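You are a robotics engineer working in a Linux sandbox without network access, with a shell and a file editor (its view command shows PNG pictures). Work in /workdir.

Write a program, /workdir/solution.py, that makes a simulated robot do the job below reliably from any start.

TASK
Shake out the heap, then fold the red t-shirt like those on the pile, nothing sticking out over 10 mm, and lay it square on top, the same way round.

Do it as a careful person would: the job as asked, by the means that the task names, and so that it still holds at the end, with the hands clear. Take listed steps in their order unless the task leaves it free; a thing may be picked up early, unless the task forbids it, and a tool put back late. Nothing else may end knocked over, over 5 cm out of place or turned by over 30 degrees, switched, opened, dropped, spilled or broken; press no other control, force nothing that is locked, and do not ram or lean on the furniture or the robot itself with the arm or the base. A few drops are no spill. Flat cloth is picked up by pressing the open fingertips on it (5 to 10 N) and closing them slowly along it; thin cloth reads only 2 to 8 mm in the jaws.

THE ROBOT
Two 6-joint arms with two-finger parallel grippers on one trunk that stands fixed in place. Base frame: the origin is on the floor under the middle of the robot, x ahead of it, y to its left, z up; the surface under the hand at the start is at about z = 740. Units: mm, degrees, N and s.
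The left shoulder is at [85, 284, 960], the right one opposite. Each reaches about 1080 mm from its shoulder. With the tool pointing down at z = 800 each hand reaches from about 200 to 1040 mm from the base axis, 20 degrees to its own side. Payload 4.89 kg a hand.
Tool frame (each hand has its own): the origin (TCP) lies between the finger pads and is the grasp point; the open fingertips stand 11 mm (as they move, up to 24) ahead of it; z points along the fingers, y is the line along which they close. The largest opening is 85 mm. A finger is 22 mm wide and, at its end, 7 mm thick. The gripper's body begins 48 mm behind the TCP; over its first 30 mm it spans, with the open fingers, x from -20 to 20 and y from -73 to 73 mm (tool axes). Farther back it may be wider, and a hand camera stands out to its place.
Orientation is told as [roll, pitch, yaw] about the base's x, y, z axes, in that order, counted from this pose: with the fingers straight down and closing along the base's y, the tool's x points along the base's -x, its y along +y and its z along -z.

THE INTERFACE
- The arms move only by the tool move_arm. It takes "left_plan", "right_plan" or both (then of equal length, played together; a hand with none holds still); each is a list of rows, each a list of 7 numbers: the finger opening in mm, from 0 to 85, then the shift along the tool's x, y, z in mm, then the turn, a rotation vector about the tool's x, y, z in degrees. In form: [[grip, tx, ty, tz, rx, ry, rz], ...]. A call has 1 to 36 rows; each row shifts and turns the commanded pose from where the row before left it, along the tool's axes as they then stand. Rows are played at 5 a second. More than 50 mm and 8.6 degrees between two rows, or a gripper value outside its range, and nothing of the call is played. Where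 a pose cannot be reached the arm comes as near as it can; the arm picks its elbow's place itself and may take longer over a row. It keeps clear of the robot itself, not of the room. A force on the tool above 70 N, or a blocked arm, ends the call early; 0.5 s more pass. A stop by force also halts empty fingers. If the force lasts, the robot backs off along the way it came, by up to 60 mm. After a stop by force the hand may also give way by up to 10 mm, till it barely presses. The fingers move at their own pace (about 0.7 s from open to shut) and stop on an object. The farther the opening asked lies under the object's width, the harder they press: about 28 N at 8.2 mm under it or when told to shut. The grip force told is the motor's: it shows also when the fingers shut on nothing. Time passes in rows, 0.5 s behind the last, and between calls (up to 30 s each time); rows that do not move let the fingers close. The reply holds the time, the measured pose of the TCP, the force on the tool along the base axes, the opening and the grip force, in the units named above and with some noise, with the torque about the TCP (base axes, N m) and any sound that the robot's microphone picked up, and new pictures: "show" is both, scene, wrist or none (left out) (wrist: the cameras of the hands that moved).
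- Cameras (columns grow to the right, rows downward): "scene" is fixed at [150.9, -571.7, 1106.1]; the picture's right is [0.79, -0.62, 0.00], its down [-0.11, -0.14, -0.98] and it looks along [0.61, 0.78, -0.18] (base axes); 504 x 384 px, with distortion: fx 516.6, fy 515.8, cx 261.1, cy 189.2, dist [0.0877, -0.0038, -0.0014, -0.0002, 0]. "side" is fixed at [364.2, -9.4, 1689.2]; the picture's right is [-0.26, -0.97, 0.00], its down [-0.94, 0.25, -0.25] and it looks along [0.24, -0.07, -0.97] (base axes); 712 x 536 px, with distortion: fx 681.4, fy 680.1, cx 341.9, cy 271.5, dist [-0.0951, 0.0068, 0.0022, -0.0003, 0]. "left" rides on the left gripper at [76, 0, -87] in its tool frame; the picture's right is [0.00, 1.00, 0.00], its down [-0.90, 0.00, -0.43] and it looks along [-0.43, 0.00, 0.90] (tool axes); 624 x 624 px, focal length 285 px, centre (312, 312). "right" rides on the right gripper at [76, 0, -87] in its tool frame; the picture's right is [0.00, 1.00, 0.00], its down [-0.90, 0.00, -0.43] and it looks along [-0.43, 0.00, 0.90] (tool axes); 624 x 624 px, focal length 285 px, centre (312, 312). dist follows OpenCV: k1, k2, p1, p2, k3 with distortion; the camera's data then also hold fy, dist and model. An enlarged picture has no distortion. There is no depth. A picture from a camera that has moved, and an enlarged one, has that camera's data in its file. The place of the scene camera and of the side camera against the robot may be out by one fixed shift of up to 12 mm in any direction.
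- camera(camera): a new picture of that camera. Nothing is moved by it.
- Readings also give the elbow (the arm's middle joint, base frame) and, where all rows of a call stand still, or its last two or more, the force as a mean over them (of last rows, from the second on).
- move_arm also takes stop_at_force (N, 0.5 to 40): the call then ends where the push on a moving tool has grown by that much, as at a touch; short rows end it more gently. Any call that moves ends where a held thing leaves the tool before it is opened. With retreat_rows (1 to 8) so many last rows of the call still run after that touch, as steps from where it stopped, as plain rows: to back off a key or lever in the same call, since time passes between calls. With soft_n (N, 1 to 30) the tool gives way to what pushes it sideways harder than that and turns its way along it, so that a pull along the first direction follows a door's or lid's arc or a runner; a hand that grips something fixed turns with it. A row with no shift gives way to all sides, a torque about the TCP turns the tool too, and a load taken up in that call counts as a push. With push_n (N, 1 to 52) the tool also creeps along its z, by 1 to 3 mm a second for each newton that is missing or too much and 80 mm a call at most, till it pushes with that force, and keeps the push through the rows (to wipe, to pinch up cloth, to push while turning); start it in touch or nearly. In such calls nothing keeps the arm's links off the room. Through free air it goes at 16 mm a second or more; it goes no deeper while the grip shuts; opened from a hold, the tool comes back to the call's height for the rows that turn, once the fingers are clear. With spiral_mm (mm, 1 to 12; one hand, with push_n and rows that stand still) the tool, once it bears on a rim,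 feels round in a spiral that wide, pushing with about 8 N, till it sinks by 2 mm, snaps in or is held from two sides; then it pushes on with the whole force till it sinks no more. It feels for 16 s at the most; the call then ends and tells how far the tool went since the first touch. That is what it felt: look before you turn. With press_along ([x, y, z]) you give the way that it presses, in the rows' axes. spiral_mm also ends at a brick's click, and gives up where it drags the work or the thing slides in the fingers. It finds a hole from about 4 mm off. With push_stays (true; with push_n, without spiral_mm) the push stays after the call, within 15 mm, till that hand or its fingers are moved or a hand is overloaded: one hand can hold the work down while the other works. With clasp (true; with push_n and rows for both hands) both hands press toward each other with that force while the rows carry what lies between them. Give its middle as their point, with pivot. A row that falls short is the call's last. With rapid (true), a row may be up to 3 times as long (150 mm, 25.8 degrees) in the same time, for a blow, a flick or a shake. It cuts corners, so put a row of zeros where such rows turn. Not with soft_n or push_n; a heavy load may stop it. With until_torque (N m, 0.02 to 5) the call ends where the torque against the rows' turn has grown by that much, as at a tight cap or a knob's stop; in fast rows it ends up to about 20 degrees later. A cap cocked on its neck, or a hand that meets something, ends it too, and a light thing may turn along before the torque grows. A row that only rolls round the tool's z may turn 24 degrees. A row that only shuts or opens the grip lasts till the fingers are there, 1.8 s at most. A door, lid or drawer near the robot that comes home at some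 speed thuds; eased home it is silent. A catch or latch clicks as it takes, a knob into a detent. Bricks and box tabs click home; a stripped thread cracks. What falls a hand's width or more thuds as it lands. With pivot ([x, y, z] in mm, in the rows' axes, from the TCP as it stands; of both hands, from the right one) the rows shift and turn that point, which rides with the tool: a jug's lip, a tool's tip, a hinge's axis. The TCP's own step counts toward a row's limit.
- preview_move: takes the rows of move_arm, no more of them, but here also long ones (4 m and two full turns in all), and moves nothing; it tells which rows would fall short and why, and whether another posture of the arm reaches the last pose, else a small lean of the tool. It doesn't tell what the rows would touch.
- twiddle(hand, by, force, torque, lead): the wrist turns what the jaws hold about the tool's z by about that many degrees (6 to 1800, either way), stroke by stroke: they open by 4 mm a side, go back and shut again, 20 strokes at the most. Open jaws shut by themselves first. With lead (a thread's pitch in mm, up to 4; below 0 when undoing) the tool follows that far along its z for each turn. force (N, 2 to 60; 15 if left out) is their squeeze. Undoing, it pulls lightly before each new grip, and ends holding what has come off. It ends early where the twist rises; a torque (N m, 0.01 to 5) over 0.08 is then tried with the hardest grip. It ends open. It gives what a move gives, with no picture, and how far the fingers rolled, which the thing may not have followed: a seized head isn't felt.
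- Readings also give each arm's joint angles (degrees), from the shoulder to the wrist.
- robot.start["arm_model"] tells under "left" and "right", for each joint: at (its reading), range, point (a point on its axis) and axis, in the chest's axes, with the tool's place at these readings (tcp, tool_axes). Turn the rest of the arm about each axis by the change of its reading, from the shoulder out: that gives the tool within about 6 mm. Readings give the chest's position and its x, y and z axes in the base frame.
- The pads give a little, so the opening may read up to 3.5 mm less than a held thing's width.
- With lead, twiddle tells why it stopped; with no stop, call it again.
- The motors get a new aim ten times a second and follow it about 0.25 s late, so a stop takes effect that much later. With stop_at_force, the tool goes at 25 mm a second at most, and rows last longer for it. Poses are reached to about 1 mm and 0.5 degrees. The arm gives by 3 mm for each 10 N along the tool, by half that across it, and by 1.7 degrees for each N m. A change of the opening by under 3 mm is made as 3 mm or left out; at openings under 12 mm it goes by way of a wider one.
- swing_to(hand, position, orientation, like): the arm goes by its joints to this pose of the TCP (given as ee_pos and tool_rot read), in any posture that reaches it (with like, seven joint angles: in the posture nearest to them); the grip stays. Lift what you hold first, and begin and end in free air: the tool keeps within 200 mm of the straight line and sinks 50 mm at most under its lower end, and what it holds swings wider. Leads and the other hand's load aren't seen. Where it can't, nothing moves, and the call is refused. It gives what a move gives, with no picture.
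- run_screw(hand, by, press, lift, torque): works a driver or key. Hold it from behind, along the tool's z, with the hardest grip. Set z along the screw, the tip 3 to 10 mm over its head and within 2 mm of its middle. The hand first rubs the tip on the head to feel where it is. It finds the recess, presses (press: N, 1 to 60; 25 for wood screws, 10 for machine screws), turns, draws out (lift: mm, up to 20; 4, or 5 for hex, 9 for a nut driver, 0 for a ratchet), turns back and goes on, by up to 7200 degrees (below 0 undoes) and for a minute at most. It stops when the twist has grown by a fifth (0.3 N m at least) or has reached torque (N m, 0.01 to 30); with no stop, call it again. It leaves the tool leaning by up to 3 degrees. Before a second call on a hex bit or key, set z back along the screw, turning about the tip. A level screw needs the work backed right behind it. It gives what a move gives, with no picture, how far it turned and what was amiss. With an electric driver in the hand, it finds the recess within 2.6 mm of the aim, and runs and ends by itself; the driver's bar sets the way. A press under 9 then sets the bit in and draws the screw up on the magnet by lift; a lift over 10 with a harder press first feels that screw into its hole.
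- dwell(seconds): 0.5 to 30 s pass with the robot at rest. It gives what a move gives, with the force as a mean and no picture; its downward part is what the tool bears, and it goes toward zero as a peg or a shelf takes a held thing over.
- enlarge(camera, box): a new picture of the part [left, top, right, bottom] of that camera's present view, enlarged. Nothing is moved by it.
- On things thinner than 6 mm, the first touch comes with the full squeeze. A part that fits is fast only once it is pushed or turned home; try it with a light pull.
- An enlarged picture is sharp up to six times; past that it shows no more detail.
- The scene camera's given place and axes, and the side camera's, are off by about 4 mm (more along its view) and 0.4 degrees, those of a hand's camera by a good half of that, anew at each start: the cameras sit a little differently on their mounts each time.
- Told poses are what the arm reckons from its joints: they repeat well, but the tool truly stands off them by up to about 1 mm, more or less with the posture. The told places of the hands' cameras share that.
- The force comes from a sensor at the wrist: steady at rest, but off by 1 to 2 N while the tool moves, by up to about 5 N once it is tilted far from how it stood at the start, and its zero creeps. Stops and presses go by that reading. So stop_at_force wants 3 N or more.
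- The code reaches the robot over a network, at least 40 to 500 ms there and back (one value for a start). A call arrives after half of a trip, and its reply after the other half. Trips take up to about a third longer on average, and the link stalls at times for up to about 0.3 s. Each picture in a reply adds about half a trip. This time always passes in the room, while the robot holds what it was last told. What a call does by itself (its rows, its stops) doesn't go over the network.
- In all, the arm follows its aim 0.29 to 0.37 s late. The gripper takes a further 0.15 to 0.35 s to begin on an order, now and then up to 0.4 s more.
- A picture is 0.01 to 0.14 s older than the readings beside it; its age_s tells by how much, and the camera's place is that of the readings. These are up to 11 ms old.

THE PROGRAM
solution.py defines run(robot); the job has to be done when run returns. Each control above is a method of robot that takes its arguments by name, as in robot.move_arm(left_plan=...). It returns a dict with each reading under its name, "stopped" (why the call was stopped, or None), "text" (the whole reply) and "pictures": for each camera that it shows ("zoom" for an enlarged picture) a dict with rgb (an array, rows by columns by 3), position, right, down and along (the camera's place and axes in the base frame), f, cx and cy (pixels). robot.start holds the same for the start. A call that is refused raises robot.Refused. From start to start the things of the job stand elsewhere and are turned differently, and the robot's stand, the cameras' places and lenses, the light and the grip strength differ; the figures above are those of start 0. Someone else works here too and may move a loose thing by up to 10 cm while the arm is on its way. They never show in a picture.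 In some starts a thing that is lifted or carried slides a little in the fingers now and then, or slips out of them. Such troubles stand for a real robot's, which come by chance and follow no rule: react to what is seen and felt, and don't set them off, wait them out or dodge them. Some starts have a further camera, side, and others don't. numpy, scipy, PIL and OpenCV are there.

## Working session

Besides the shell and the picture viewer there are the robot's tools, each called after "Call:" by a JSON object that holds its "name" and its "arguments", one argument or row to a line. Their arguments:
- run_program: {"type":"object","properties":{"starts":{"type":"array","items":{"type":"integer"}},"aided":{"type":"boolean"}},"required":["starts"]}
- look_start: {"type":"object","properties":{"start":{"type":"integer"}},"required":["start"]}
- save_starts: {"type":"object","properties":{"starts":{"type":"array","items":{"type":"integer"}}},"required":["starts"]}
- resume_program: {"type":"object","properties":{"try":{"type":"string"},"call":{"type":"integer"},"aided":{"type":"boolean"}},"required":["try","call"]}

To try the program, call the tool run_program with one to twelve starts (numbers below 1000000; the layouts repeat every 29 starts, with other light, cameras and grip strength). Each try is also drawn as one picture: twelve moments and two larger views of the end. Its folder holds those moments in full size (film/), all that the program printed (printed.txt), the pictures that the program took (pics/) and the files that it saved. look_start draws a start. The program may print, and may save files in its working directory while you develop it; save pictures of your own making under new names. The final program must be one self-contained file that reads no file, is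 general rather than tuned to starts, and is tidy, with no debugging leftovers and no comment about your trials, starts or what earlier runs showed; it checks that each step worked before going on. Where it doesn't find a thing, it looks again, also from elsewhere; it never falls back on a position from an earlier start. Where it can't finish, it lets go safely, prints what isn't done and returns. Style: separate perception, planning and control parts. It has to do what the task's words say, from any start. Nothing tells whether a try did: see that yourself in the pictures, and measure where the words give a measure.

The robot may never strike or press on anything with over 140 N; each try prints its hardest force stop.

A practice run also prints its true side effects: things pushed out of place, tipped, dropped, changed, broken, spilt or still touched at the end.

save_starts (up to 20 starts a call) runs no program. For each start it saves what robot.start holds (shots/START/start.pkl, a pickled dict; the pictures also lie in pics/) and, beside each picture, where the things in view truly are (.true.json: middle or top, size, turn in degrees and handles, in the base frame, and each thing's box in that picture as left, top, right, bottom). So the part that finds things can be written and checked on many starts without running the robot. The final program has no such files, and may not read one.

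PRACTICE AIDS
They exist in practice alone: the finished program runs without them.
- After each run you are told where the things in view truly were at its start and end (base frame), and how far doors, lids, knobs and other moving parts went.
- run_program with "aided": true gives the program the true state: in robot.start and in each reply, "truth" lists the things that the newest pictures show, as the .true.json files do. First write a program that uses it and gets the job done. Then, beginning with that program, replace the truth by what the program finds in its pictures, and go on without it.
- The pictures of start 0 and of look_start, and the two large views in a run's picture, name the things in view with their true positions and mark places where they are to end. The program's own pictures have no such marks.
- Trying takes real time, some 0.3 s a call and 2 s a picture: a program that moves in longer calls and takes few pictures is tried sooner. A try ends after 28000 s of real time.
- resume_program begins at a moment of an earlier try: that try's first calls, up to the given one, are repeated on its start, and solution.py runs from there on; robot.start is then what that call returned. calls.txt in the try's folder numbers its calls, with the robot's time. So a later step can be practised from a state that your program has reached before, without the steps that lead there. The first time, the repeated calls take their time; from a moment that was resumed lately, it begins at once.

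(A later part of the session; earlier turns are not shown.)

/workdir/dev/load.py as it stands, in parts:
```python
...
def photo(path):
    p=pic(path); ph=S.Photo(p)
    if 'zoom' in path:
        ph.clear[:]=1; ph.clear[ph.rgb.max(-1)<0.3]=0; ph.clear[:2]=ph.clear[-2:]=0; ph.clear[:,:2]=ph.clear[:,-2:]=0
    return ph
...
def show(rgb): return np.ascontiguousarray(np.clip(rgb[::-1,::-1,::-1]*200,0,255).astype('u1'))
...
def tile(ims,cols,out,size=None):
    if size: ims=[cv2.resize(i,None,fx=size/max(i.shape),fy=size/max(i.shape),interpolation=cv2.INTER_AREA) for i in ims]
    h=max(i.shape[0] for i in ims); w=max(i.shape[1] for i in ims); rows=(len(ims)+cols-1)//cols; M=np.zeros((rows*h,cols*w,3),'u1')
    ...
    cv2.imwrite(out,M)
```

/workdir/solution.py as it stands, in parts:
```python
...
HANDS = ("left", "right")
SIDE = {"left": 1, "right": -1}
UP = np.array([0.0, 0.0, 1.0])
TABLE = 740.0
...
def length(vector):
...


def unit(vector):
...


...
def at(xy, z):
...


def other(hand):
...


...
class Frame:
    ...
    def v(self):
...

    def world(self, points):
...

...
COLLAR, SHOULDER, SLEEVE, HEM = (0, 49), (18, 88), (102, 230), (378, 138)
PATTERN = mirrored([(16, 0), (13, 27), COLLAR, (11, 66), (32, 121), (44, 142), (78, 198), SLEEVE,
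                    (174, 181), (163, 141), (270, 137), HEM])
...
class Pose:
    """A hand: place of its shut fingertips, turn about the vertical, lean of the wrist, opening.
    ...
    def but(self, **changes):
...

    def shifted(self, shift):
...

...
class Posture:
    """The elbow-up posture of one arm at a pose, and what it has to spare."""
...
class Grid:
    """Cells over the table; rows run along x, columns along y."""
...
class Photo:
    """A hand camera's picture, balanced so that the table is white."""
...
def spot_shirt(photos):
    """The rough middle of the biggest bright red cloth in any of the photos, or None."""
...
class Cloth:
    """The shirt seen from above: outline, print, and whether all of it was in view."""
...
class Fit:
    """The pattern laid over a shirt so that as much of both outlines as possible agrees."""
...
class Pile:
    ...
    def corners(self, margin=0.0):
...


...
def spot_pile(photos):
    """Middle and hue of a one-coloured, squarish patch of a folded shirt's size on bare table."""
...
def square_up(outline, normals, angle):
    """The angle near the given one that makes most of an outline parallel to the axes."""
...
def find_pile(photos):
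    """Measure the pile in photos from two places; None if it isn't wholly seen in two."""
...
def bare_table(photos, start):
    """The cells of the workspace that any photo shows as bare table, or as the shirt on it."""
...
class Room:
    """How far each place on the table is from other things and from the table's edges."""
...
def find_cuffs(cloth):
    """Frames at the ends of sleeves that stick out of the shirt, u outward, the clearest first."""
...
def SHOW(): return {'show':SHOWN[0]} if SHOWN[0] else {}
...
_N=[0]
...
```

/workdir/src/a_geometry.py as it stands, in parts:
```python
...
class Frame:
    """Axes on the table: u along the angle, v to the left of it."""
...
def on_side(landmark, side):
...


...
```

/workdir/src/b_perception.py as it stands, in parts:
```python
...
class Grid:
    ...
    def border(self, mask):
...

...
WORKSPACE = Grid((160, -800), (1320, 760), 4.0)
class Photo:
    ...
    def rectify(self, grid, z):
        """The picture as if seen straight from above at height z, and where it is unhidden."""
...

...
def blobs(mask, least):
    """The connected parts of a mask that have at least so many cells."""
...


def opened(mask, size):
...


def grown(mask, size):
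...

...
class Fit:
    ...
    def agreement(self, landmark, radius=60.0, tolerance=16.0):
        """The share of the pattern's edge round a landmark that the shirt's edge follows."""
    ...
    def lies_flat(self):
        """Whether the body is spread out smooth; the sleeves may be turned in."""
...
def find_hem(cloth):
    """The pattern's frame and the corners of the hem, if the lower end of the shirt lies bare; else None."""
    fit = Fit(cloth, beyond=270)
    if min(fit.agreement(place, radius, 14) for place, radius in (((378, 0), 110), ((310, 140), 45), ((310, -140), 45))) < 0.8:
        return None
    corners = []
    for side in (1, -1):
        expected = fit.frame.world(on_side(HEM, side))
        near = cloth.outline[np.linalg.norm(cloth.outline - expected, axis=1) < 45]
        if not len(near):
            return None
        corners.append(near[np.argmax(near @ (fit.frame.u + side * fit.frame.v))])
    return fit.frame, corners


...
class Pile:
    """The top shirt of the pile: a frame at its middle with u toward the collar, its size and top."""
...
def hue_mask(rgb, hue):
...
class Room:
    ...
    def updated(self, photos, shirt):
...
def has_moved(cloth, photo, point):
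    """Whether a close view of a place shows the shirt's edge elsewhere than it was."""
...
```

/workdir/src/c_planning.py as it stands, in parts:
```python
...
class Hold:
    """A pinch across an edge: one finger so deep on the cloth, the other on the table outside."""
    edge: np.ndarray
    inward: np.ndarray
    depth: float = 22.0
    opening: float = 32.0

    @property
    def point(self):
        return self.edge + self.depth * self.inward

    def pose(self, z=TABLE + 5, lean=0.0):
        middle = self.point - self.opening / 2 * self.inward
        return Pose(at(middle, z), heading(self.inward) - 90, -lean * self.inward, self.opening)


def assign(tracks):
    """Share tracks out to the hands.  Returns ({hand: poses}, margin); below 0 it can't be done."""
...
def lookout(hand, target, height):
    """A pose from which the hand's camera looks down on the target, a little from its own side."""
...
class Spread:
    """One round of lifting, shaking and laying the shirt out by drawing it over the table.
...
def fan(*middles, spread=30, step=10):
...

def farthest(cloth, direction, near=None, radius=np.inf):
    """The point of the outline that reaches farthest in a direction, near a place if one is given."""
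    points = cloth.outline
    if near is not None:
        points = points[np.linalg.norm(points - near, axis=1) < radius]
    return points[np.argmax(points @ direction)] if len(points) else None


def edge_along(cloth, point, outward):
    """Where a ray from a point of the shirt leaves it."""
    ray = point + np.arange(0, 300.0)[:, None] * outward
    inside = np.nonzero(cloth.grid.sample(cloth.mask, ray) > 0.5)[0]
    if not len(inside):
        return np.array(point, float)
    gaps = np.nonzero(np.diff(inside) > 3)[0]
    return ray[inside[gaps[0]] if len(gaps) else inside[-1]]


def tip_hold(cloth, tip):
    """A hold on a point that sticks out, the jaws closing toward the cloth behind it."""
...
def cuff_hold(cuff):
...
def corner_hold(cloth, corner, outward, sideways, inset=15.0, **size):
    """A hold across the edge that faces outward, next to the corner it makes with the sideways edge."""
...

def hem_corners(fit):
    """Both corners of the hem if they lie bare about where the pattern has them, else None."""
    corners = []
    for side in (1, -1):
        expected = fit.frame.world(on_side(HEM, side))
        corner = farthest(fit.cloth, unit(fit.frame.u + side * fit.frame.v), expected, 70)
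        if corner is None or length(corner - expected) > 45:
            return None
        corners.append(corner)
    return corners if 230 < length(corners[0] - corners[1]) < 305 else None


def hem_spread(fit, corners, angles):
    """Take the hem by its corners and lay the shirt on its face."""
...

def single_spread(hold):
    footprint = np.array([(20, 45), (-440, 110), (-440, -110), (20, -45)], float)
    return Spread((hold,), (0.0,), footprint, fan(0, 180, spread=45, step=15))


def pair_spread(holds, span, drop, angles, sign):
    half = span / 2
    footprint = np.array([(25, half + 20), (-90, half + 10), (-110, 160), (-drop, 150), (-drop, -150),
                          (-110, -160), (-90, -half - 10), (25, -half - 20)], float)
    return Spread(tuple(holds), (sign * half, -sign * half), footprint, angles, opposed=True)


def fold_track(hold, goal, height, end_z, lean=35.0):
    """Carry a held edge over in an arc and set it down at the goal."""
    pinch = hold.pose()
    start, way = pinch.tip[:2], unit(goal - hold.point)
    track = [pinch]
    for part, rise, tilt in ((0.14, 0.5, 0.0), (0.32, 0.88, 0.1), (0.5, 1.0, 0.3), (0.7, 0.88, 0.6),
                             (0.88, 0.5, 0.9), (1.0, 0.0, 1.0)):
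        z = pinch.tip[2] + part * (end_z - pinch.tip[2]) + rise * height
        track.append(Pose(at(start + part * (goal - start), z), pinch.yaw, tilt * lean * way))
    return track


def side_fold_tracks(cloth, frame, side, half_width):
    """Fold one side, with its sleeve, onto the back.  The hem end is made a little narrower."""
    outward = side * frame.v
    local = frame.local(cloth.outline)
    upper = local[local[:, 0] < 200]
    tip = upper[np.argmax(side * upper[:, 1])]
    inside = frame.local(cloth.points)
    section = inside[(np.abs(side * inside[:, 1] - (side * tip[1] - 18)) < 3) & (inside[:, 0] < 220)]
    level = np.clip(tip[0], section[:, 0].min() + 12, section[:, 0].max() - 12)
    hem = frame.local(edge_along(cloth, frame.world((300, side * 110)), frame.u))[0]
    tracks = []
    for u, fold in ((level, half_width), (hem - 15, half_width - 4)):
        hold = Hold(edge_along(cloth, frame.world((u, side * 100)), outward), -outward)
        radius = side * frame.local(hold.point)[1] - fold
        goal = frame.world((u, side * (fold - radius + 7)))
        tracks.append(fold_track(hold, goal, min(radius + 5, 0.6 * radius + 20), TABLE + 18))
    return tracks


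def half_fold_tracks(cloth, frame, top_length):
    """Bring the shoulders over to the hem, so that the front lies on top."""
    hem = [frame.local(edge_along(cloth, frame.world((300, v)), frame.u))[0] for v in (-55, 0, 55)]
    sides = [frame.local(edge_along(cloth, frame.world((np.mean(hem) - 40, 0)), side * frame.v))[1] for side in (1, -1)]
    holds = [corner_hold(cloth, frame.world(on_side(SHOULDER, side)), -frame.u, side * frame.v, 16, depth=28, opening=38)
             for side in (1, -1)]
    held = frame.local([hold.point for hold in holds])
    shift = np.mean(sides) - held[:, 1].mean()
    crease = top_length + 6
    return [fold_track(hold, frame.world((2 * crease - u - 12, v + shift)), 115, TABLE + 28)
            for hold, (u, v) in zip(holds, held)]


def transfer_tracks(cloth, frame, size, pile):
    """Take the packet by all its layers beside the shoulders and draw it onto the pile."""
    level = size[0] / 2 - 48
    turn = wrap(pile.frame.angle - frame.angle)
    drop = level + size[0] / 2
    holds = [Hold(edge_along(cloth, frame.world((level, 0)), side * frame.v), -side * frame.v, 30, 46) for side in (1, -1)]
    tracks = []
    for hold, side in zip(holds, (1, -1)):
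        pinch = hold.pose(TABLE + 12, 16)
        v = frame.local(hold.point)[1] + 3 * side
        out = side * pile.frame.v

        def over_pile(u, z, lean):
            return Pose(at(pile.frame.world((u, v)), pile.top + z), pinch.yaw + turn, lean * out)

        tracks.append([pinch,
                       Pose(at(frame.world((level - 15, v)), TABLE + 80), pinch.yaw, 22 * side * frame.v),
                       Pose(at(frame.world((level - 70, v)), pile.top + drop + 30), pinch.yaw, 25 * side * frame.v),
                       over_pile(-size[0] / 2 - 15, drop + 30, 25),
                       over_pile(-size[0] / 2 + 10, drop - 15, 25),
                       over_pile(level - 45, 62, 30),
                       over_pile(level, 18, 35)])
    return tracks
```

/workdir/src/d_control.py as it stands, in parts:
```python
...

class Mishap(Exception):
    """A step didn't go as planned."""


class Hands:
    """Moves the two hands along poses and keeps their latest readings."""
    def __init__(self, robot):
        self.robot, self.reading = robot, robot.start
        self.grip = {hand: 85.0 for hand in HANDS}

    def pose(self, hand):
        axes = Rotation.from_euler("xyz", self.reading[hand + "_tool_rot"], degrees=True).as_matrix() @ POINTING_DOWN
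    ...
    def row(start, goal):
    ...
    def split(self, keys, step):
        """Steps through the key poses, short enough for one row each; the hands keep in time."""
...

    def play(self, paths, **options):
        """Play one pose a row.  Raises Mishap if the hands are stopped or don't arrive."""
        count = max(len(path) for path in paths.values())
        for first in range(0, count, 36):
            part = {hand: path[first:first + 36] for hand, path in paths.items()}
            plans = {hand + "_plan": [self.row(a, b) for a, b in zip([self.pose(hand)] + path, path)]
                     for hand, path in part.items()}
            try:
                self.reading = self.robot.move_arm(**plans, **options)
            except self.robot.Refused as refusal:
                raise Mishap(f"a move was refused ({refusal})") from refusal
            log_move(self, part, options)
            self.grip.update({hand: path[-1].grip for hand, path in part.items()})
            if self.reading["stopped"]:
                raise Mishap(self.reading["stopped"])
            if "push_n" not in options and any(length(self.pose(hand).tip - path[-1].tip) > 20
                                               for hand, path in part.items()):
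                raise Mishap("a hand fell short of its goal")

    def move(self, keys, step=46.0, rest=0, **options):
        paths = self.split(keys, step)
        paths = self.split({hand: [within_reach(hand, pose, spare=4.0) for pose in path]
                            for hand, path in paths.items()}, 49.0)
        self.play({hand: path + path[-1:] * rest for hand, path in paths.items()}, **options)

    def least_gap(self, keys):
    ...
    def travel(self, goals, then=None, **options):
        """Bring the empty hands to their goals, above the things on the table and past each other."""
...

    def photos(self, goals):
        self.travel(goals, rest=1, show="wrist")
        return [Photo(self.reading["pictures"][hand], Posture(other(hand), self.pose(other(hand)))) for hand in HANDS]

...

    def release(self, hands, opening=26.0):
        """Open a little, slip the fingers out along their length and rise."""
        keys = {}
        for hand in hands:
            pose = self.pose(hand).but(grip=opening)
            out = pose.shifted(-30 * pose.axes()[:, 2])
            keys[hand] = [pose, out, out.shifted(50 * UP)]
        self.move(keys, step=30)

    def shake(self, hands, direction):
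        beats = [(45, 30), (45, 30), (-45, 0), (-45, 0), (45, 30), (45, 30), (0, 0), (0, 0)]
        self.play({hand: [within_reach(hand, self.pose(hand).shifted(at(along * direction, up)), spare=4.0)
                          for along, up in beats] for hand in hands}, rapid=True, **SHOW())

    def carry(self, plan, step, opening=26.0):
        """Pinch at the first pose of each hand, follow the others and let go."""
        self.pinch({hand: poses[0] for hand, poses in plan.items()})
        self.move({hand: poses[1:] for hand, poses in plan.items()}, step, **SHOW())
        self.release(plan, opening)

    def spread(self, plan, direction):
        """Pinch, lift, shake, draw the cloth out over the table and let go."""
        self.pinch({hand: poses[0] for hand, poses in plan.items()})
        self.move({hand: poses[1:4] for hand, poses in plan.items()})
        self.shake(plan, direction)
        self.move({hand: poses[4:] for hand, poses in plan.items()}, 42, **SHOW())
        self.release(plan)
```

View /workdir/dev/a.png

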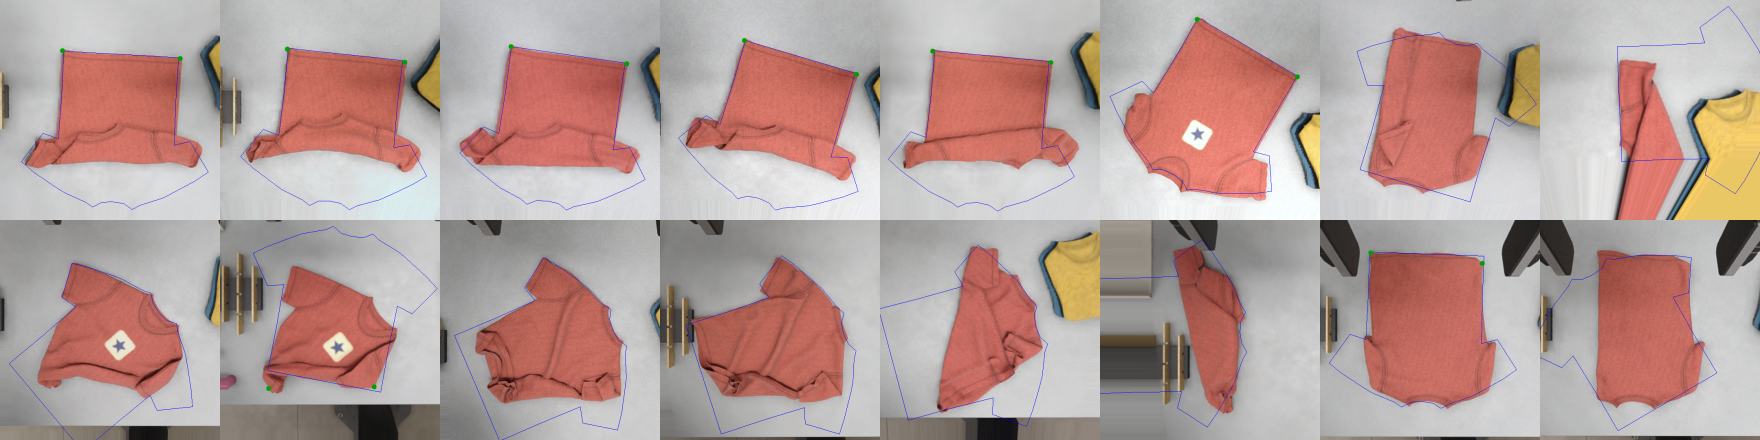

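```bash
cd /workdir; grep -h "left the tool" runs/0*/log.txt | cut -c1-330; python3 - <<'E'
s=open('src/b_perception.py').read()
s=s.replace('''    if min(fit.agreement(place, radius, 14) for place, radius in (((378, 0), 110), ((310, 140), 45), ((310, -140), 45))) < 0.8:
        return None
''','''    if np.mean(fit.misfit < 16) < 0.9 or min(fit.agreement(on_side((310, 140), side), 45) for side in (1, -1)) < 0.8:
        return None
''')
open('src/b_perception.py','w').write(s)
E
cat > dev/t10.py <<'E'
import sys; sys.path.insert(0,'dev')
from load import *
ims=[]
for f in ['runs/015_start9/pics/018_left.png','runs/015_start9/pics/018_right.png']:
    ph=photo(f); rgb,seen=ph.rectify(S.WORKSPACE,768); bare=rgb.min(-1)>0.8*rgb.max(-1)
    for hue in (36,42,48):
        for blob in S.blobs(S.opened(S.hue_mask(rgb,hue)&seen,3),1200):
            m,sides,_=cv2.minAreaRect(S.WORKSPACE.border(blob).astype('f4')); ring=S.grown(blob,15)&~S.grown(blob,7)
            print(hue,np.round(m),np.round(sides),blob.sum()*16/sides[0]/sides[1],seen[S.grown(blob,5)].all(),(bare&seen)[ring].mean())
    ims.append(show(rgb*(0.5+0.5*seen[...,None])))
tile(ims,2,'dev/a.png')
E
python3 dev/t10.py
```

```text
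move 9 {} t 31.4 real 56.7 stop stopped in row 9 (right hand): the held thing left the tool; the commanded pose is now the measured one ('left', [619.1, 171.0, 1200.1], [-0.2, 0.0, 61.1], 3.2, [0.1, 0.3, -0.6]) ('right', [620.3, -49.5, 1190.8], [0.0, -29.7, 90.0], 0.8, [0.5, 0.4, 0.9])
36 [ 611. -137.] [186. 179.] 0.8660947448102752 False 0.7912621359223301
42 [ 611. -137.] [186. 179.] 0.8660947448102752 False 0.7912621359223301
48 [ 611. -137.] [186. 179.] 0.8660947448102752 False 0.7912621359223301
36 [ 615. -135.] [185. 171.] 0.9128247889679628 False 0.8971141781681304
42 [ 615. -135.] [185. 171.] 0.9128247889679628 False 0.8971141781681304
48 [ 615. -135.] [185. 171.] 0.9128247889679628 False 0.8971141781681304
```

```bash
cd /workdir; python3 - <<'E'
s=open('src/c_planning.py').read()
# holds know the height of what they lie on
s=s.replace('''    opening: float = 32.0

    @property''','''    opening: float = 32.0
    z: float = TABLE + 5

    @property''')
s=s.replace('''    def pose(self, z=TABLE + 5, lean=0.0):
        middle = self.point - self.opening / 2 * self.inward
        return Pose(at(middle, z),''','''    def pose(self, lean=0.0):
        middle = self.point - self.opening / 2 * self.inward
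        return Pose(at(middle, self.z),''')
s=s.replace("pinch = hold.pose(TABLE + 12, 16)","pinch = hold.pose(16)").replace("-side * frame.v, 30, 46) for side in (1, -1)]","-side * frame.v, 30, 46, cloth.z + 2)\n             for side in (1, -1)]")
old=s[s.index("def hem_corners(fit):"):s.index("def single_spread")]
new='''def hem_spread(cloth, corners):
    """Take the hem by its corners and draw the shirt out away from the robot."""
    across = unit(corners[0] - corners[1])
    outward = np.array([across[1], -across[0]])
    holds = tuple(corner_hold(cloth, corner, outward, side * across) for corner, side in zip(corners, (1, -1)))
    slack = np.clip(2 * HEM[1] - 4 - length(corners[0] - corners[1]), 0, 30)
    half = (length(holds[0].point - holds[1].point) + slack) / 2
    return Spread(holds, (half, -half), PATTERN - [HEM[0] - holds[0].depth, 0], fan(0), either_way=True)


'''
s=s.replace(old,new)
old=s[s.index("def pair_spread("):s.index("def fold_track")]
new='''def pair_spread(holds):
    """Take both ends of the shirt, the first one to the left, and draw it out toward the robot."""
    half = np.clip(length(holds[0].point - holds[1].point) + 14, 260, 385) / 2
    footprint = np.array([(25, half + 20), (-90, half + 10), (-110, 160), (-260, 150), (-260, -150),
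                          (-110, -160), (-90, -half - 10), (25, -half - 20)], float)
    return Spread(tuple(holds), (-half, half), footprint, fan(180), opposed=True)


def end_hold(cloth, direction):
    """A hold on the end of the shirt in a direction, and whether that end is a sleeve."""
    tip = farthest(cloth, direction)
    cuffs = [cuff for cuff in find_cuffs(cloth) if length(tip - cuff.origin) < 70]
    return (cuff_hold(cuffs[0]), True) if cuffs else (tip_hold(cloth, tip), False)


def heap_holds(cloth):
    """Holds by which a heap may be lifted: cuffs first, then the points that stick out most."""
    middle = cloth.points.mean(axis=0)
    radii = np.linalg.norm(cloth.outline - middle, axis=1)
    peaks = np.nonzero(radii == ndimage.maximum_filter1d(radii, 41, mode="wrap"))[0]
    return ([cuff_hold(cuff) for cuff in find_cuffs(cloth)]
            + [tip_hold(cloth, cloth.outline[k]) for k in sorted(peaks, key=lambda k: -radii[k])])


'''
s=s.replace(old,new)
old=s[s.index("def farthest("):s.index("def edge_along")]
s=s.replace(old,'''def farthest(cloth, direction):
    return cloth.outline[np.argmax(cloth.outline @ direction)]


''')
old=s[s.index("def side_fold_tracks("):s.index("def half_fold_tracks")]
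new='''def side_fold_tracks(cloth, frame, side, half_width):
    """Fold onto the back what lies beyond one side line; no tracks if nothing does.

    The hem end is made a little narrower, as it will lie under the other half.
    """
    outward = side * frame.v
    local, inside = frame.local(cloth.outline) * [1, side], frame.local(cloth.points) * [1, side]
    upper = local[local[:, 0] < 240]
    tip = upper[np.argmax(upper[:, 1])]
    section = inside[(np.abs(inside[:, 1] - (tip[1] - 14)) < 3) & (np.abs(inside[:, 0] - tip[0]) < 60), 0]
    level = np.clip(tip[0], section.min() + 12, section.max() - 12)
    hem = frame.local(edge_along(cloth, frame.world((300, side * (half_width - 20))), frame.u))[0]
    tracks = []
    for u, fold in ((level, half_width), (hem - 15, half_width - 4)):
        edge = edge_along(cloth, frame.world((u, side * 40)), outward)
        overhang = side * frame.local(edge)[1] - fold
        if overhang > 13:
            hold = Hold(edge, -outward, min(22.0, overhang / 2 + 4))
            radius = max(overhang - hold.depth, 16.0)
            goal = hold.point - (2 * radius - 7) * outward
            tracks.append(fold_track(hold, goal, min(radius + 5, 0.6 * radius + 20), TABLE + 18))
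    return tracks


'''
s=s.replace(old,new)
open('src/c_planning.py','w').write(s)

s=open('src/d_control.py').read()
s=s.replace('''        self.grip = {hand: 85.0 for hand in HANDS}
''','''        self.grip = {hand: 85.0 for hand in HANDS}
        self.slipped = False
''')
old=s[s.index("    def play(self"):s.index("    def move(self")]
new='''    def play(self, paths, **options):
        """Play one pose a row.  A slip is noted and the path is finished; other stops raise Mishap."""
        while paths:
            part = {hand: path[:36] for hand, path in paths.items()}
            plans = {hand + "_plan": [self.row(a, b) for a, b in zip([self.pose(hand)] + path, path)]
                     for hand, path in part.items()}
            try:
                self.reading = self.robot.move_arm(**plans, **options)
            except self.robot.Refused as refusal:
                raise Mishap(f"a move was refused ({refusal})") from refusal
            self.grip.update({hand: path[-1].grip for hand, path in part.items()})
            misses = np.max([[length(self.pose(hand).tip - pose.tip) for pose in path]
                             for hand, path in part.items()], axis=0)
            stop, done = self.reading["stopped"], len(misses)
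            if stop and "left the tool" in stop:
                self.slipped, done = True, int(misses.argmin()) + 1
            elif stop:
                raise Mishap(stop)
            elif "push_n" not in options and misses[-1] > 20:
                raise Mishap("a hand fell short of its goal")
            paths = {hand: path[done:] for hand, path in paths.items() if path[done:]}
            if stop and paths:
                paths = self.split(paths, 49.0)

'''
s=s.replace(old,new)
old=s[s.index("    def photos(self"):s.index("    def release(self")]
new='''    def photo(self, hand):
        neighbour = Posture(other(hand), self.pose(other(hand)))
        return Photo(self.reading["pictures"][hand], neighbour, self.grip[hand] > 80)

    def photos(self, goals):
        self.travel(goals, rest=1, show="wrist")
        return [self.photo(hand) for hand in HANDS]

    def hover(self, poses):
        """Stand above the places of a pinch; returns what each hand sees from there."""
        self.travel({hand: pose.shifted(80 * UP) for hand, pose in poses.items()}, rest=1, show="wrist")
        return {hand: self.photo(hand) for hand in poses}

    def pinch(self, poses, force=7.0):
        """Press the open fingertips on the cloth and shut them."""
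        def touching(pose):
            axes = pose.axes()
            return pose.shifted(UP * (11 * abs(axes[2, 0]) + pose.grip / 2 * abs(axes[2, 1])))

        self.slipped = False
        self.move({hand: [touching(pose).shifted(18 * UP), touching(pose)] for hand, pose in poses.items()})
        for rows in (4, 10):
            self.play({hand: [self.pose(hand)] * rows for hand in poses}, push_n=force)
            if all(self.reading[hand + "_force"][2] > force / 2 for hand in poses):
                break
        self.play({hand: [self.pose(hand).but(grip=0.0)] for hand in poses})
        if any(self.reading[hand + "_width"] < EMPTY_JAWS for hand in poses):
            self.release(poses)
            raise Missed("the fingers shut on nothing")

'''
s=s.replace(old,new)
s=s[:s.index("    def carry(self")]+'''    def carry(self, plan, step, opening=26.0):
        """Pinch at the first pose of each hand, follow the others and let go."""
        self.pinch({hand: poses[0] for hand, poses in plan.items()})
        self.move({hand: poses[1:] for hand, poses in plan.items()}, step)
        self.release(plan, opening)

    def spread(self, plan, direction):
        """Pinch, lift, shake, draw the cloth out over the table and let go."""
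        self.pinch({hand: poses[0] for hand, poses in plan.items()})
        self.move({hand: poses[1:4] for hand, poses in plan.items()})
        if not self.slipped:
            self.shake(plan, direction)
        self.move({hand: poses[4:] for hand, poses in plan.items()}, 42)
        self.release(plan)

    def set_down(self, place):
        """Lay whatever the hands hold on the table round a free place, and let go."""
        poses = {hand: self.pose(hand) for hand in HANDS if self.grip[hand] == 0}
        if not poses:
            return
        middle = np.mean([pose.tip for pose in poses.values()], axis=0)
        if middle[2] > TABLE + 70:
            self.move({hand: [pose.shifted(at(place, middle[2]) - middle).but(lean=(0.0, 0.0)),
                              pose.shifted(at(place, TABLE + 50) - middle).but(lean=(0.0, 0.0))]
                       for hand, pose in poses.items()}, 35)
        self.release(poses)
'''
s=s.replace(", rapid=True, **SHOW())",", rapid=True)")
s=s.replace('''class Mishap(Exception):
    """A step didn't go as planned."""
''','''EMPTY_JAWS = 1.0


class Mishap(Exception):
    """A step didn't go as planned."""


class Missed(Mishap):
    """The cloth wasn't taken; it still lies as it did, though perhaps elsewhere."""
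''')
open('src/d_control.py','w').write(s)
E
cat > src/e_task.py <<'E'


# ======================================================================================
# Task
# ======================================================================================

VANTAGES = [(560, 220, 1140, 14), (640, 200, 1140, 0), (720, 220, 1120, -14),
            (560, 480, 1160, 0), (760, 450, 1140, -10), (450, 150, 1200, 0)]
TIME_LIMIT = 1200.0


class Job:
    """The steps of the job, each checked by a fresh look at the shirt."""

    def __init__(self, robot):
        self.hands = Hands(robot)
        self.room = self.pile = self.cloth = None
        self.doubted = False

    def survey(self):
        """Look over the table until the shirt and the pile are found; returns the shirt's place."""
        photos = []
        for x, y, z, lean in VANTAGES:
            photos += self.hands.photos({hand: Pose(at((x, y * SIDE[hand]), z), 0.0, (lean, 0.0), 85.0)
                                         for hand in HANDS})
            if len(photos) < 6:
                continue
            shirt, pile = spot_shirt(photos), spot_pile(photos)
            if shirt is not None and (pile or self.pile):
                self.room = Room(bare_table(photos, shirt))
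                if pile:
                    self.measure_pile(pile[0])
                return shirt
        raise Mishap("the red t-shirt or the pile isn't to be seen")

    def measure_pile(self, place):
        for height in (330, 420, 500):
            photos = self.hands.photos({hand: lookout(hand, place, height) for hand in HANDS})
            pile, spotted = find_pile(photos), spot_pile(photos)
            if pile:
                self.pile = pile
                return
            place = spotted[0] if spotted else place
        raise Mishap("the pile can't be measured")

    def look(self, place, height=480, z=TABLE + 4):
        """See the whole shirt, looking elsewhere if it isn't at the place."""
        for _ in range(4):
            photos = self.hands.photos({hand: lookout(hand, place, height) for hand in HANDS})
            middle = spot_shirt(photos)
            if middle is None:
                place = self.survey()
                continue
            self.cloth = Cloth(photos, middle, z)
            if self.cloth.whole:
                self.room = self.room.updated(photos, middle)
                return self.cloth
            place, height = self.cloth.middle, min(height + 70, 560)
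        raise Mishap("the whole shirt doesn't come into view")

    def approach(self, plan):
        """Go above the holds and make sure that the shirt still lies there."""
        photos = self.hands.hover({hand: poses[0] for hand, poses in plan.items()})
        moved = any(has_moved(self.cloth, photo, plan[hand][0].tip[:2]) for hand, photo in photos.items())
        self.doubted = moved and not self.doubted
        if self.doubted:
            raise Missed("the shirt lies elsewhere now")

    def spread(self, candidates):
        """Do the first of these rounds that the arms can; returns where the shirt was laid."""
        for spread in candidates:
            planned = plan_spread(self.room, spread)
            if planned:
                plan, site = planned
                self.approach(plan)
                self.hands.spread(plan, site.u)
                self.look(site.world((-spread.drop / 2, 0)))
                return site
        return None

    def carry(self, tracks, step, opening=26.0):
        plan, margin = assign(tracks)
        if margin < 0:
            raise Mishap("the hands can't get at the shirt there")
        self.approach(plan)
        self.hands.carry(plan, step, opening)

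    def shake_out(self):
        """Spread the shirt until it lies flat on its face, its collar toward the robot."""
        drawn, singles, hems = None, 0, 0
        while self.hands.reading["t"] < TIME_LIMIT:
            cloth = self.cloth
            try:
                fit, hem = Fit(cloth), find_hem(cloth)
                if hems and fit.lies_flat() and cloth.print is None and abs(fit.frame.angle) < 45:
                    return fit.frame
                if hem and hems < 2 and cloth.print is None and self.spread([hem_spread(cloth, hem[1])]):
                    drawn, singles, hems = None, 0, hems + 1
                    continue
                holds = heap_holds(cloth)
                if drawn is not None:
                    (first, _), (second, sleeve) = end_hold(cloth, drawn), end_hold(cloth, -drawn)
                    if (sleeve or singles > 1) and self.spread([pair_spread((first, second))]):
                        drawn, singles, hems = None, 0, 0
                        continue
                    holds.insert(0, second)
                site = self.spread(single_spread(hold) for hold in holds)
                if site is None:
                    raise Mishap("the hands can't get at the shirt")
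                drawn, singles, hems = site.u, singles + 1, 0
            except Missed:
                self.look(cloth.middle)
        raise Mishap("the shirt doesn't come to lie flat")

    def fold_sides(self, frame):
        for side in (1, -1):
            for _ in range(3):
                tracks = side_fold_tracks(self.cloth, frame, side, self.pile.width / 2)
                if not tracks:
                    break
                self.carry(tracks, 25)
                self.look(frame.world((190, 0)), 450)

    def fold_in_half(self, frame):
        self.carry(half_fold_tracks(self.cloth, frame, self.pile.length), 35, 30)
        self.measure_pile(self.pile.frame.origin)
        self.look(frame.world((290, 0)), 330, TABLE + 10)

    def stack(self, frame):
        packet, size = square_up(self.cloth.outline, self.cloth.normals, frame.angle)
        self.carry(transfer_tracks(self.cloth, packet, size, self.pile), 35, 34)
        self.look(self.pile.frame.origin, 330, self.pile.top + 8)

    def do(self):
        self.look(self.survey(), 330)
        frame = self.shake_out()
        self.fold_sides(frame)
        self.fold_in_half(frame)
        self.stack(frame)


def run(robot):
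    Job(robot).do()
E
cat > dev/devlog.py <<'E'


import time
def log(*a):
    with open('log.txt','a') as f: print(*a,file=f)
_T=[time.time()]; _N=[0]; SHOWN=[None]
def _wrap(cls,name):
    def deco(f):
        old=getattr(cls,name); setattr(cls,name,lambda self,*a,**k:f(old,self,*a,**k))
    return deco
@_wrap(Hands,'play')
def _(old,s,paths,**o):
    if SHOWN[0] and 'show' not in o and any(p[-1].grip==0 for p in paths.values()): o['show']=SHOWN[0]
    try: old(s,paths,**o)
    except Mishap as m: log('  MISHAP',m); raise
    finally:
        r=s.reading
        log('  move',len(next(iter(paths.values()))),*[k for k in o if k!='show'],'t',r['t'],'real %.0f'%(time.time()-_T[0]),'SLIPPED' if s.slipped else '',*['%s %s %d %s e%.0f w%s %s'%(h[0],s.pose(h).tip.round().astype(int).tolist(),round(s.pose(h).yaw),np.round(s.pose(h).lean).astype(int).tolist(),length(s.pose(h).tip-v[-1].tip),r[h+'_width'],r[h+'_force']) for h,v in paths.items()]); _T[0]=time.time()
        tr=r.get('truth')
        for t in ((tr['things'] if isinstance(tr,dict) else tr) if tr else []):
            if 'red' in t['name'] and 'shirt' in t['name']: log('  TRUE',{k:t[k] for k in ('centre','own_corners','neck','lies_open','top_z')})
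def dump(name,cloth,marks=(),polys=(),new=True):
    photos=cloth.photos; half=270 if cloth.area>45000 or np.ptp(cloth.outline,axis=0).max()>300 else 180
    g=Grid(cloth.middle-half,cloth.middle+half,half/270); rgb,seen=photos[0].rectify(g,cloth.z); b,s2=photos[-1].rectify(g,cloth.z)
    first=(seen&~s2)|(seen&(g.xy[...,1]>cloth.middle[1]))
    im=np.ascontiguousarray(np.clip(np.where(first[...,None],rgb,b)[::-1,::-1,::-1]*200,0,255).astype('u1'))
    px=lambda P:np.round((539-(np.asarray(P,float)-g.low)/g.step)[...,::-1]).astype('i4')
    for P in polys: cv2.polylines(im,[px(P)],True,(255,0,0),1,cv2.LINE_AA)
    for P in marks: cv2.circle(im,tuple(int(c) for c in px(P)),4,(0,160,0),-1)
    _N[0]+=new; cv2.putText(im,'%s %s'%(name,cloth.middle.round()),(4,530),0,0.6,(160,0,160),1); cv2.imwrite('v%02d.png'%_N[0],im)
@_wrap(Job,'look')
def _(old,s,*a,**k):
    c=old(s,*a,**k); dump('t%.0f'%s.hands.reading['t'],c,polys=[s.pile.corners()] if s.pile else []); log('LOOK',_N[0],'area',c.area,'print',c.print); return c
@_wrap(Job,'approach')
def _(old,s,plan):
    dump('t%.0f'%s.hands.reading['t'],s.cloth,[p[k].tip[:2] for p in plan.values() for k in ((0,) if p[3].tip[2]>1000 else (0,-1))],[s.pile.corners()],False)
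    try: old(s,plan)
    except Missed as m: log('MISSED',m); raise
@_wrap(Job,'measure_pile')
def _(old,s,*a):
    old(s,*a); p=s.pile; log('PILE',p.frame.origin.round(),round(p.frame.angle,1),round(p.length),round(p.width),round(p.top))
_ps=plan_spread
def plan_spread(room,sp):
    r=_ps(room,sp); log('SPREAD',len(sp.holds),'opposed' if sp.opposed else '',r and (list(r[0]),r[1])); return r
E
cat > dev/mk.sh <<'E'
#!/bin/bash
cd /workdir; cat src/[a-z]_*.py dev/devlog.py "$@" > solution.py; python3 -c "import ast;ast.parse(open('solution.py').read())"
E
echo "SHOWN[0]='scene'" > dev/e10.py; bash dev/mk.sh dev/e10.py; python3 -m pyflakes solution.py 2>&1 | head
```

```text
python3.13: No module named pyflakes
```

```bash
cd /workdir; ls runs/009_start21/pics | grep zoom.png | tr '\n' ' '; cat > dev/t12.py <<'E'
import sys,time; sys.path.insert(0,'dev')
from load import *
np.set_printoptions(precision=0,suppress=True)
def last(r): return [photo(sorted(glob.glob(f'runs/{r}/pics/*_{h}.png'))[-1]) for h in ('left','right')]
ph=last('016_start22'); cl=S.Cloth(ph,S.spot_shirt(ph),744); fit=S.Fit(cl)
for side in (1,-1):
    tr=S.side_fold_tracks(cl,fit.frame,side,87); print(len(tr),S.assign(tr)[1])
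print(S.has_moved(cl,ph[0],cl.outline[0]),[h.point for h in S.heap_holds(cl)])
ph=last('014_start0'); cl=S.Cloth(ph,S.spot_shirt(ph),744); room=S.Room(S.bare_table(ph,cl.middle)).updated(ph,cl.middle); print(S.plan_spread(room,S.hem_spread(cl,S.find_hem(cl)[1]))[1])
print(S.end_hold(cl,np.array([0,1.])),S.pair_spread([S.end_hold(cl,np.array([0,s]))[0] for s in (1,-1)]).offsets)
pile=S.Pile(S.Frame(np.array([597.,-225]),-12),191,174,781)
for f in sorted(glob.glob('runs/009_start21/pics/*zoom.png'))[-5:]:
    ph=[photo(f)]; c=S.spot_shirt(ph)
    if c is None: continue
    cl=S.Cloth(ph,c,746); fr,size=S.square_up(cl.outline,cl.normals,0); print(f,fr,size)
    if size[0]>300: print(S.assign(S.half_fold_tracks(cl,S.Frame(fr.world((-size[0]/2,0)),fr.angle),191))[1],[len(S.side_fold_tracks(cl,S.Frame(fr.world((-size[0]/2,0)),fr.angle),s,87)) for s in (1,-1)])
    else: print(S.assign(S.transfer_tracks(cl,fr,size,pile))[1])
E
python3 dev/t12.py
```

```text
043_zoom.png 053_zoom.png 063_zoom.png 073_zoom.png 084_zoom.png 2 86.5852781619497
2 120.98213839266177
False [array([454.,  -2.]), array([430.,   2.]), array([828., 142.]), array([704., -72.]), array([581., 307.]), array([496., 254.]), array([451., 176.])]
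Frame(origin=array([688., 112.]), angle=0)
(Hold(edge=array([413., 314.]), inward=array([-0., -1.]), depth=26, opening=36, z=745.0), False) (np.float64(-192.5), np.float64(192.5))
runs/009_start21/pics/043_zoom.png Frame(origin=array([562., 142.]), angle=np.float64(0.40016832988841583)) [321. 323.]
121.20411416110869 [2, 2]
runs/009_start21/pics/053_zoom.png Frame(origin=array([531., 123.]), angle=np.float64(-1.965120164595496)) [386. 278.]
106.17045874447876 [2, 2]
runs/009_start21/pics/063_zoom.png Frame(origin=array([534., 137.]), angle=np.float64(-0.45740124844084473)) [386. 234.]
69.9946640011444 [1, 1]
runs/009_start21/pics/073_zoom.png Frame(origin=array([619., 128.]), angle=np.float64(-0.6095604501356611)) [195. 219.]
121.08414385882872
runs/009_start21/pics/084_zoom.png Frame(origin=array([ 605., -149.]), angle=np.float64(4.144655858396808)) [241. 320.]
60.084143858828725
```

Call:
{"name": "run_program", "arguments": {
  "starts": [0,4,9,21]
}}

```text
start 0: the program crashed; ended at 167 s after 60 calls; force stops 0; side effects: none; picture: runs/017_start0/film.png
truly, at the start (base frame, mm): patched red t-shirt middle [722.0, 109.0, 763.0], its own corners (two of the hem, then the upper outer ends) [[643.0, 63.0, 742.0], [728.0, 29.0, 755.0], [802.0, 42.0, 751.0], [658.0, 195.0, 741.0]], the middle of its top edge [835.0, 109.0, 755.0], 24% lying open; short divider middle [545.0, 383.0, 757.0], turned -180.0 degrees; long divider middle [545.0, 418.0, 757.0], turned -180.0 degrees; short divider middle [545.0, 453.0, 757.0], turned -180.0 degrees; divider holder middle [545.0, 453.0, 746.0], turned -90.0 degrees; long divider middle [545.0, 488.0, 757.0], turned -180.0 degrees; folded yellow t-shirt middle [618.0, -203.0, 770.0], turned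 -73.0 degrees; short divider middle [545.0, 523.0, 757.0], turned -180.0 degrees; green button tube middle [398.0, 487.0, 762.0], turned -90.0 degrees; folded blue t-shirt middle [621.0, -193.0, 750.0], turned -76.0 degrees; pink chalk shaker middle [332.0, 450.0, 760.0], turned -90.0 degrees; blue darning wool middle [332.0, 525.0, 761.0], turned -90.0 degrees; number four slice middle [605.0, -500.0, 749.0], turned -180.0 degrees
truly, at the end (base frame, mm): patched red t-shirt middle [502.0, 94.0, 747.0], its own corners (two of the hem, then the upper outer ends) [[697.0, 132.0, 757.0], [691.0, 29.0, 753.0], [415.0, 41.0, 773.0], [409.0, 95.0, 749.0]], the middle of its top edge [330.0, 104.0, 742.0], 61% lying open; folded yellow t-shirt middle [618.0, -203.0, 770.0], turned -73.0 degrees; short divider middle [545.0, 383.0, 757.0], turned -180.0 degrees; folded blue t-shirt middle [621.0, -193.0, 750.0], turned -76.0 degrees; long divider middle [545.0, 418.0, 757.0], turned -180.0 degrees; short divider middle [545.0, 453.0, 757.0], turned -180.0 degrees; divider holder middle [545.0, 453.0, 746.0], turned -90.0 degrees; long divider middle [545.0, 488.0, 757.0], turned -180.0 degrees
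Traceback (most recent call last):
  File "solution.py", line 1226, in run
    Job(robot).do()
    ~~~~~~~~~~~~~^^
  File "solution.py", line 1220, in do
    self.fold_sides(frame)
    ~~~~~~~~~~~~~~~^^^^^^^
  File "solution.py", line 1204, in fold_sides
    self.carry(tracks, 25)
    ~~~~~~~~~~^^^^^^^^^^^^
  File "solution.py", line 1167, in carry
    raise Mishap("the hands can't get at the shirt there")
<run_path>.Mishap: the hands can't get at the shirt there

start 4: the program crashed; ended at 126 s after 44 calls; force stops 0; side effects: none; picture: runs/017_start4/film.png
truly, at the start (base frame, mm): patched red t-shirt middle [653.0, 1.0, 763.0], its own corners (two of the hem, then the upper outer ends) [[562.0, 13.0, 742.0], [608.0, -66.0, 755.0], [675.0, -100.0, 751.0], [654.0, 109.0, 741.0]], the middle of its top edge [742.0, -67.0, 755.0], 24% lying open; folded yellow t-shirt middle [566.0, -255.0, 770.0], turned -125.0 degrees; folded blue t-shirt middle [567.0, -251.0, 750.0], turned -128.0 degrees; short divider middle [495.0, 283.0, 757.0], turned -180.0 degrees; long divider middle [495.0, 318.0, 757.0], turned -180.0 degrees; short divider middle [495.0, 353.0, 757.0], turned -180.0 degrees; divider holder middle [495.0, 353.0, 746.0], turned -90.0 degrees; number two slice middle [675.0, -601.0, 749.0], turned -180.0 degrees; long divider middle [495.0, 388.0, 757.0], turned -180.0 degrees; hem plate middle [778.0, -610.0, 744.0], turned 90.0 degrees; short divider middle [495.0, 423.0, 757.0], turned -180.0 degrees; number four slice middle [555.0, -599.0, 749.0], turned -180.0 degrees; green button tube middle [348.0, 388.0, 762.0], turned -90.0 degrees; number eight slice middle [675.0, -683.0, 749.0], turned -180.0 degrees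; turned stem middle [770.0, -695.0, 756.0], turned 90.0 degrees
truly, at the end (base frame, mm): patched red t-shirt middle [489.0, 19.0, 745.0], its own corners (two of the hem, then the upper outer ends) [[685.0, 63.0, 752.0], [678.0, -100.0, 755.0], [385.0, -111.0, 741.0], [411.0, 92.0, 763.0]], the middle of its top edge [315.0, 41.0, 742.0], 74% lying open; short divider middle [495.0, 283.0, 757.0], turned -180.0 degrees; pink chalk shaker middle [282.0, 350.0, 760.0], turned -90.0 degrees; long divider middle [495.0, 318.0, 757.0], turned -180.0 degrees; green button tube middle [348.0, 388.0, 762.0], turned -90.0 degrees; short divider middle [495.0, 353.0, 757.0], turned -180.0 degrees; divider holder middle [495.0, 353.0, 746.0], turned -90.0 degrees; long divider middle [495.0, 388.0, 757.0], turned -180.0 degrees; blue darning wool middle [282.0, 425.0, 761.0], turned -90.0 degrees; short divider middle [495.0, 423.0, 757.0], turned -180.0 degrees; folded yellow t-shirt middle [566.0, -255.0, 770.0], turned -125.0 degrees; folded blue t-shirt middle [567.0, -251.0, 750.0], turned -128.0 degrees
Traceback (most recent call last):
  File "solution.py", line 1226, in run
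    Job(robot).do()
    ~~~~~~~~~~~~~^^
  File "solution.py", line 1220, in do
    self.fold_sides(frame)
    ~~~~~~~~~~~~~~~^^^^^^^
  File "solution.py", line 1204, in fold_sides
    self.carry(tracks, 25)
    ~~~~~~~~~~^^^^^^^^^^^^
  File "solution.py", line 1169, in carry
    self.hands.carry(plan, step, opening)
    ~~~~~~~~~~~~~~~~^^^^^^^^^^^^^^^^^^^^^
  File "solution.py", line 1060, in carry
    self.pinch({hand: poses[0] for hand, poses in plan.items()})
    ~~~~~~~~~~^^^^^^^^^^^^^^^^^^^^^^^^^^^^^^^^^^^^^^^^^^^^^^^^^^
  File "solution.py", line 1042, in pinch
    raise Missed("the fingers shut on nothing")
<run_path>.Missed: the fingers shut on nothing

start 9: the program crashed; ended at 152 s after 51 calls; force stops 0; side effects: none; picture: runs/017_start9/film.png
truly, at the start (base frame, mm): patched red t-shirt middle [677.0, 174.0, 763.0], its own corners (two of the hem, then the upper outer ends) [[599.0, 127.0, 742.0], [685.0, 94.0, 755.0], [758.0, 108.0, 751.0], [612.0, 259.0, 741.0]], the middle of its top edge [790.0, 176.0, 755.0], 24% lying open; short divider middle [545.0, 483.0, 757.0], turned -180.0 degrees; long divider middle [545.0, 518.0, 757.0], turned -180.0 degrees; folded yellow t-shirt middle [617.0, -132.0, 770.0], turned -73.0 degrees; short divider middle [545.0, 553.0, 757.0], turned -180.0 degrees; divider holder middle [545.0, 553.0, 746.0], turned -90.0 degrees; folded blue t-shirt middle [620.0, -122.0, 750.0], turned -76.0 degrees; long divider middle [545.0, 588.0, 757.0], turned -180.0 degrees; short divider middle [545.0, 623.0, 757.0], turned -180.0 degrees; green button tube middle [398.0, 587.0, 762.0], turned -90.0 degrees; pink chalk shaker middle [332.0, 550.0, 760.0], turned -90.0 degrees; blue darning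 wool middle [332.0, 625.0, 761.0], turned -90.0 degrees
truly, at the end (base frame, mm): patched red t-shirt middle [533.0, 155.0, 747.0], its own corners (two of the hem, then the upper outer ends) [[728.0, 176.0, 751.0], [727.0, 100.0, 752.0], [449.0, 121.0, 772.0], [450.0, 192.0, 768.0]], the middle of its top edge [357.0, 159.0, 742.0], 56% lying open; folded blue t-shirt middle [620.0, -122.0, 750.0], turned -76.0 degrees; folded yellow t-shirt middle [617.0, -132.0, 770.0], turned -73.0 degrees; short divider middle [545.0, 483.0, 757.0], turned -180.0 degrees
Traceback (most recent call last):
  File "solution.py", line 1226, in run
    Job(robot).do()
    ~~~~~~~~~~~~~^^
  File "solution.py", line 1220, in do
    self.fold_sides(frame)
    ~~~~~~~~~~~~~~~^^^^^^^
  File "solution.py", line 1204, in fold_sides
    self.carry(tracks, 25)
    ~~~~~~~~~~^^^^^^^^^^^^
  File "solution.py", line 1169, in carry
    self.hands.carry(plan, step, opening)
    ~~~~~~~~~~~~~~~~^^^^^^^^^^^^^^^^^^^^^
  File "solution.py", line 1060, in carry
    self.pinch({hand: poses[0] for hand, poses in plan.items()})
    ~~~~~~~~~~^^^^^^^^^^^^^^^^^^^^^^^^^^^^^^^^^^^^^^^^^^^^^^^^^^
  File "solution.py", line 1042, in pinch
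    raise Missed("the fingers shut on nothing")
<run_path>.Missed: the fingers shut on nothing

start 21: the program ran to its end; ended at 415 s after 135 calls; force stops 0; side effects: none; picture: runs/017_start21/film.png
truly, at the start (base frame, mm): patched red t-shirt middle [659.0, 38.0, 763.0], its own corners (two of the hem, then the upper outer ends) [[573.0, 8.0, 742.0], [649.0, -42.0, 755.0], [724.0, -43.0, 751.0], [612.0, 135.0, 741.0]], the middle of its top edge [769.0, 17.0, 755.0], 24% lying open; short divider middle [545.0, 383.0, 757.0], turned -180.0 degrees; long divider middle [545.0, 418.0, 757.0], turned -180.0 degrees; short divider middle [545.0, 453.0, 757.0], turned -180.0 degrees; folded yellow t-shirt middle [597.0, -225.0, 770.0], turned -102.0 degrees; divider holder middle [545.0, 453.0, 746.0], turned -90.0 degrees; long divider middle [545.0, 488.0, 757.0], turned -180.0 degrees; folded blue t-shirt middle [601.0, -222.0, 750.0], turned -104.0 degrees; short divider middle [545.0, 523.0, 757.0], turned -180.0 degrees; green button tube middle [398.0, 487.0, 762.0], turned -90.0 degrees; leaflet middle [799.0, 675.0, 873.0], turned -90.0 degrees; pink chalk shaker middle [332.0, 450.0, 760.0], turned -90.0 degrees; blue darning wool middle [332.0, 525.0, 761.0], turned -90.0 degrees
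truly, at the end (base frame, mm): patched red t-shirt middle [580.0, -222.0, 794.0], its own corners (two of the hem, then the upper outer ends) [[683.0, -207.0, 795.0], [669.0, -271.0, 793.0], [555.0, -274.0, 790.0], [568.0, -199.0, 791.0]], the middle of its top edge [665.0, -236.0, 789.0], 28% lying open; folded yellow t-shirt middle [599.0, -225.0, 770.0], turned -102.0 degrees; folded blue t-shirt middle [603.0, -222.0, 750.0], turned -105.0 degrees; number four slice middle [605.0, -500.0, 749.0], turned -180.0 degrees; number two slice middle [725.0, -501.0, 749.0], turned -180.0 degrees; number three slice middle [605.0, -586.0, 749.0], turned -180.0 degrees; hem plate middle [828.0, -510.0, 744.0], turned 90.0 degrees; number eight slice middle [725.0, -583.0, 749.0], turned -180.0 degrees; turned stem middle [820.0, -595.0, 756.0], turned 90.0 degrees; dress form foot middle [655.0, -700.0, 865.0], turned -90.0 degrees; number nine slice middle [771.0, -700.0, 749.0], turned -90.0 degrees
```

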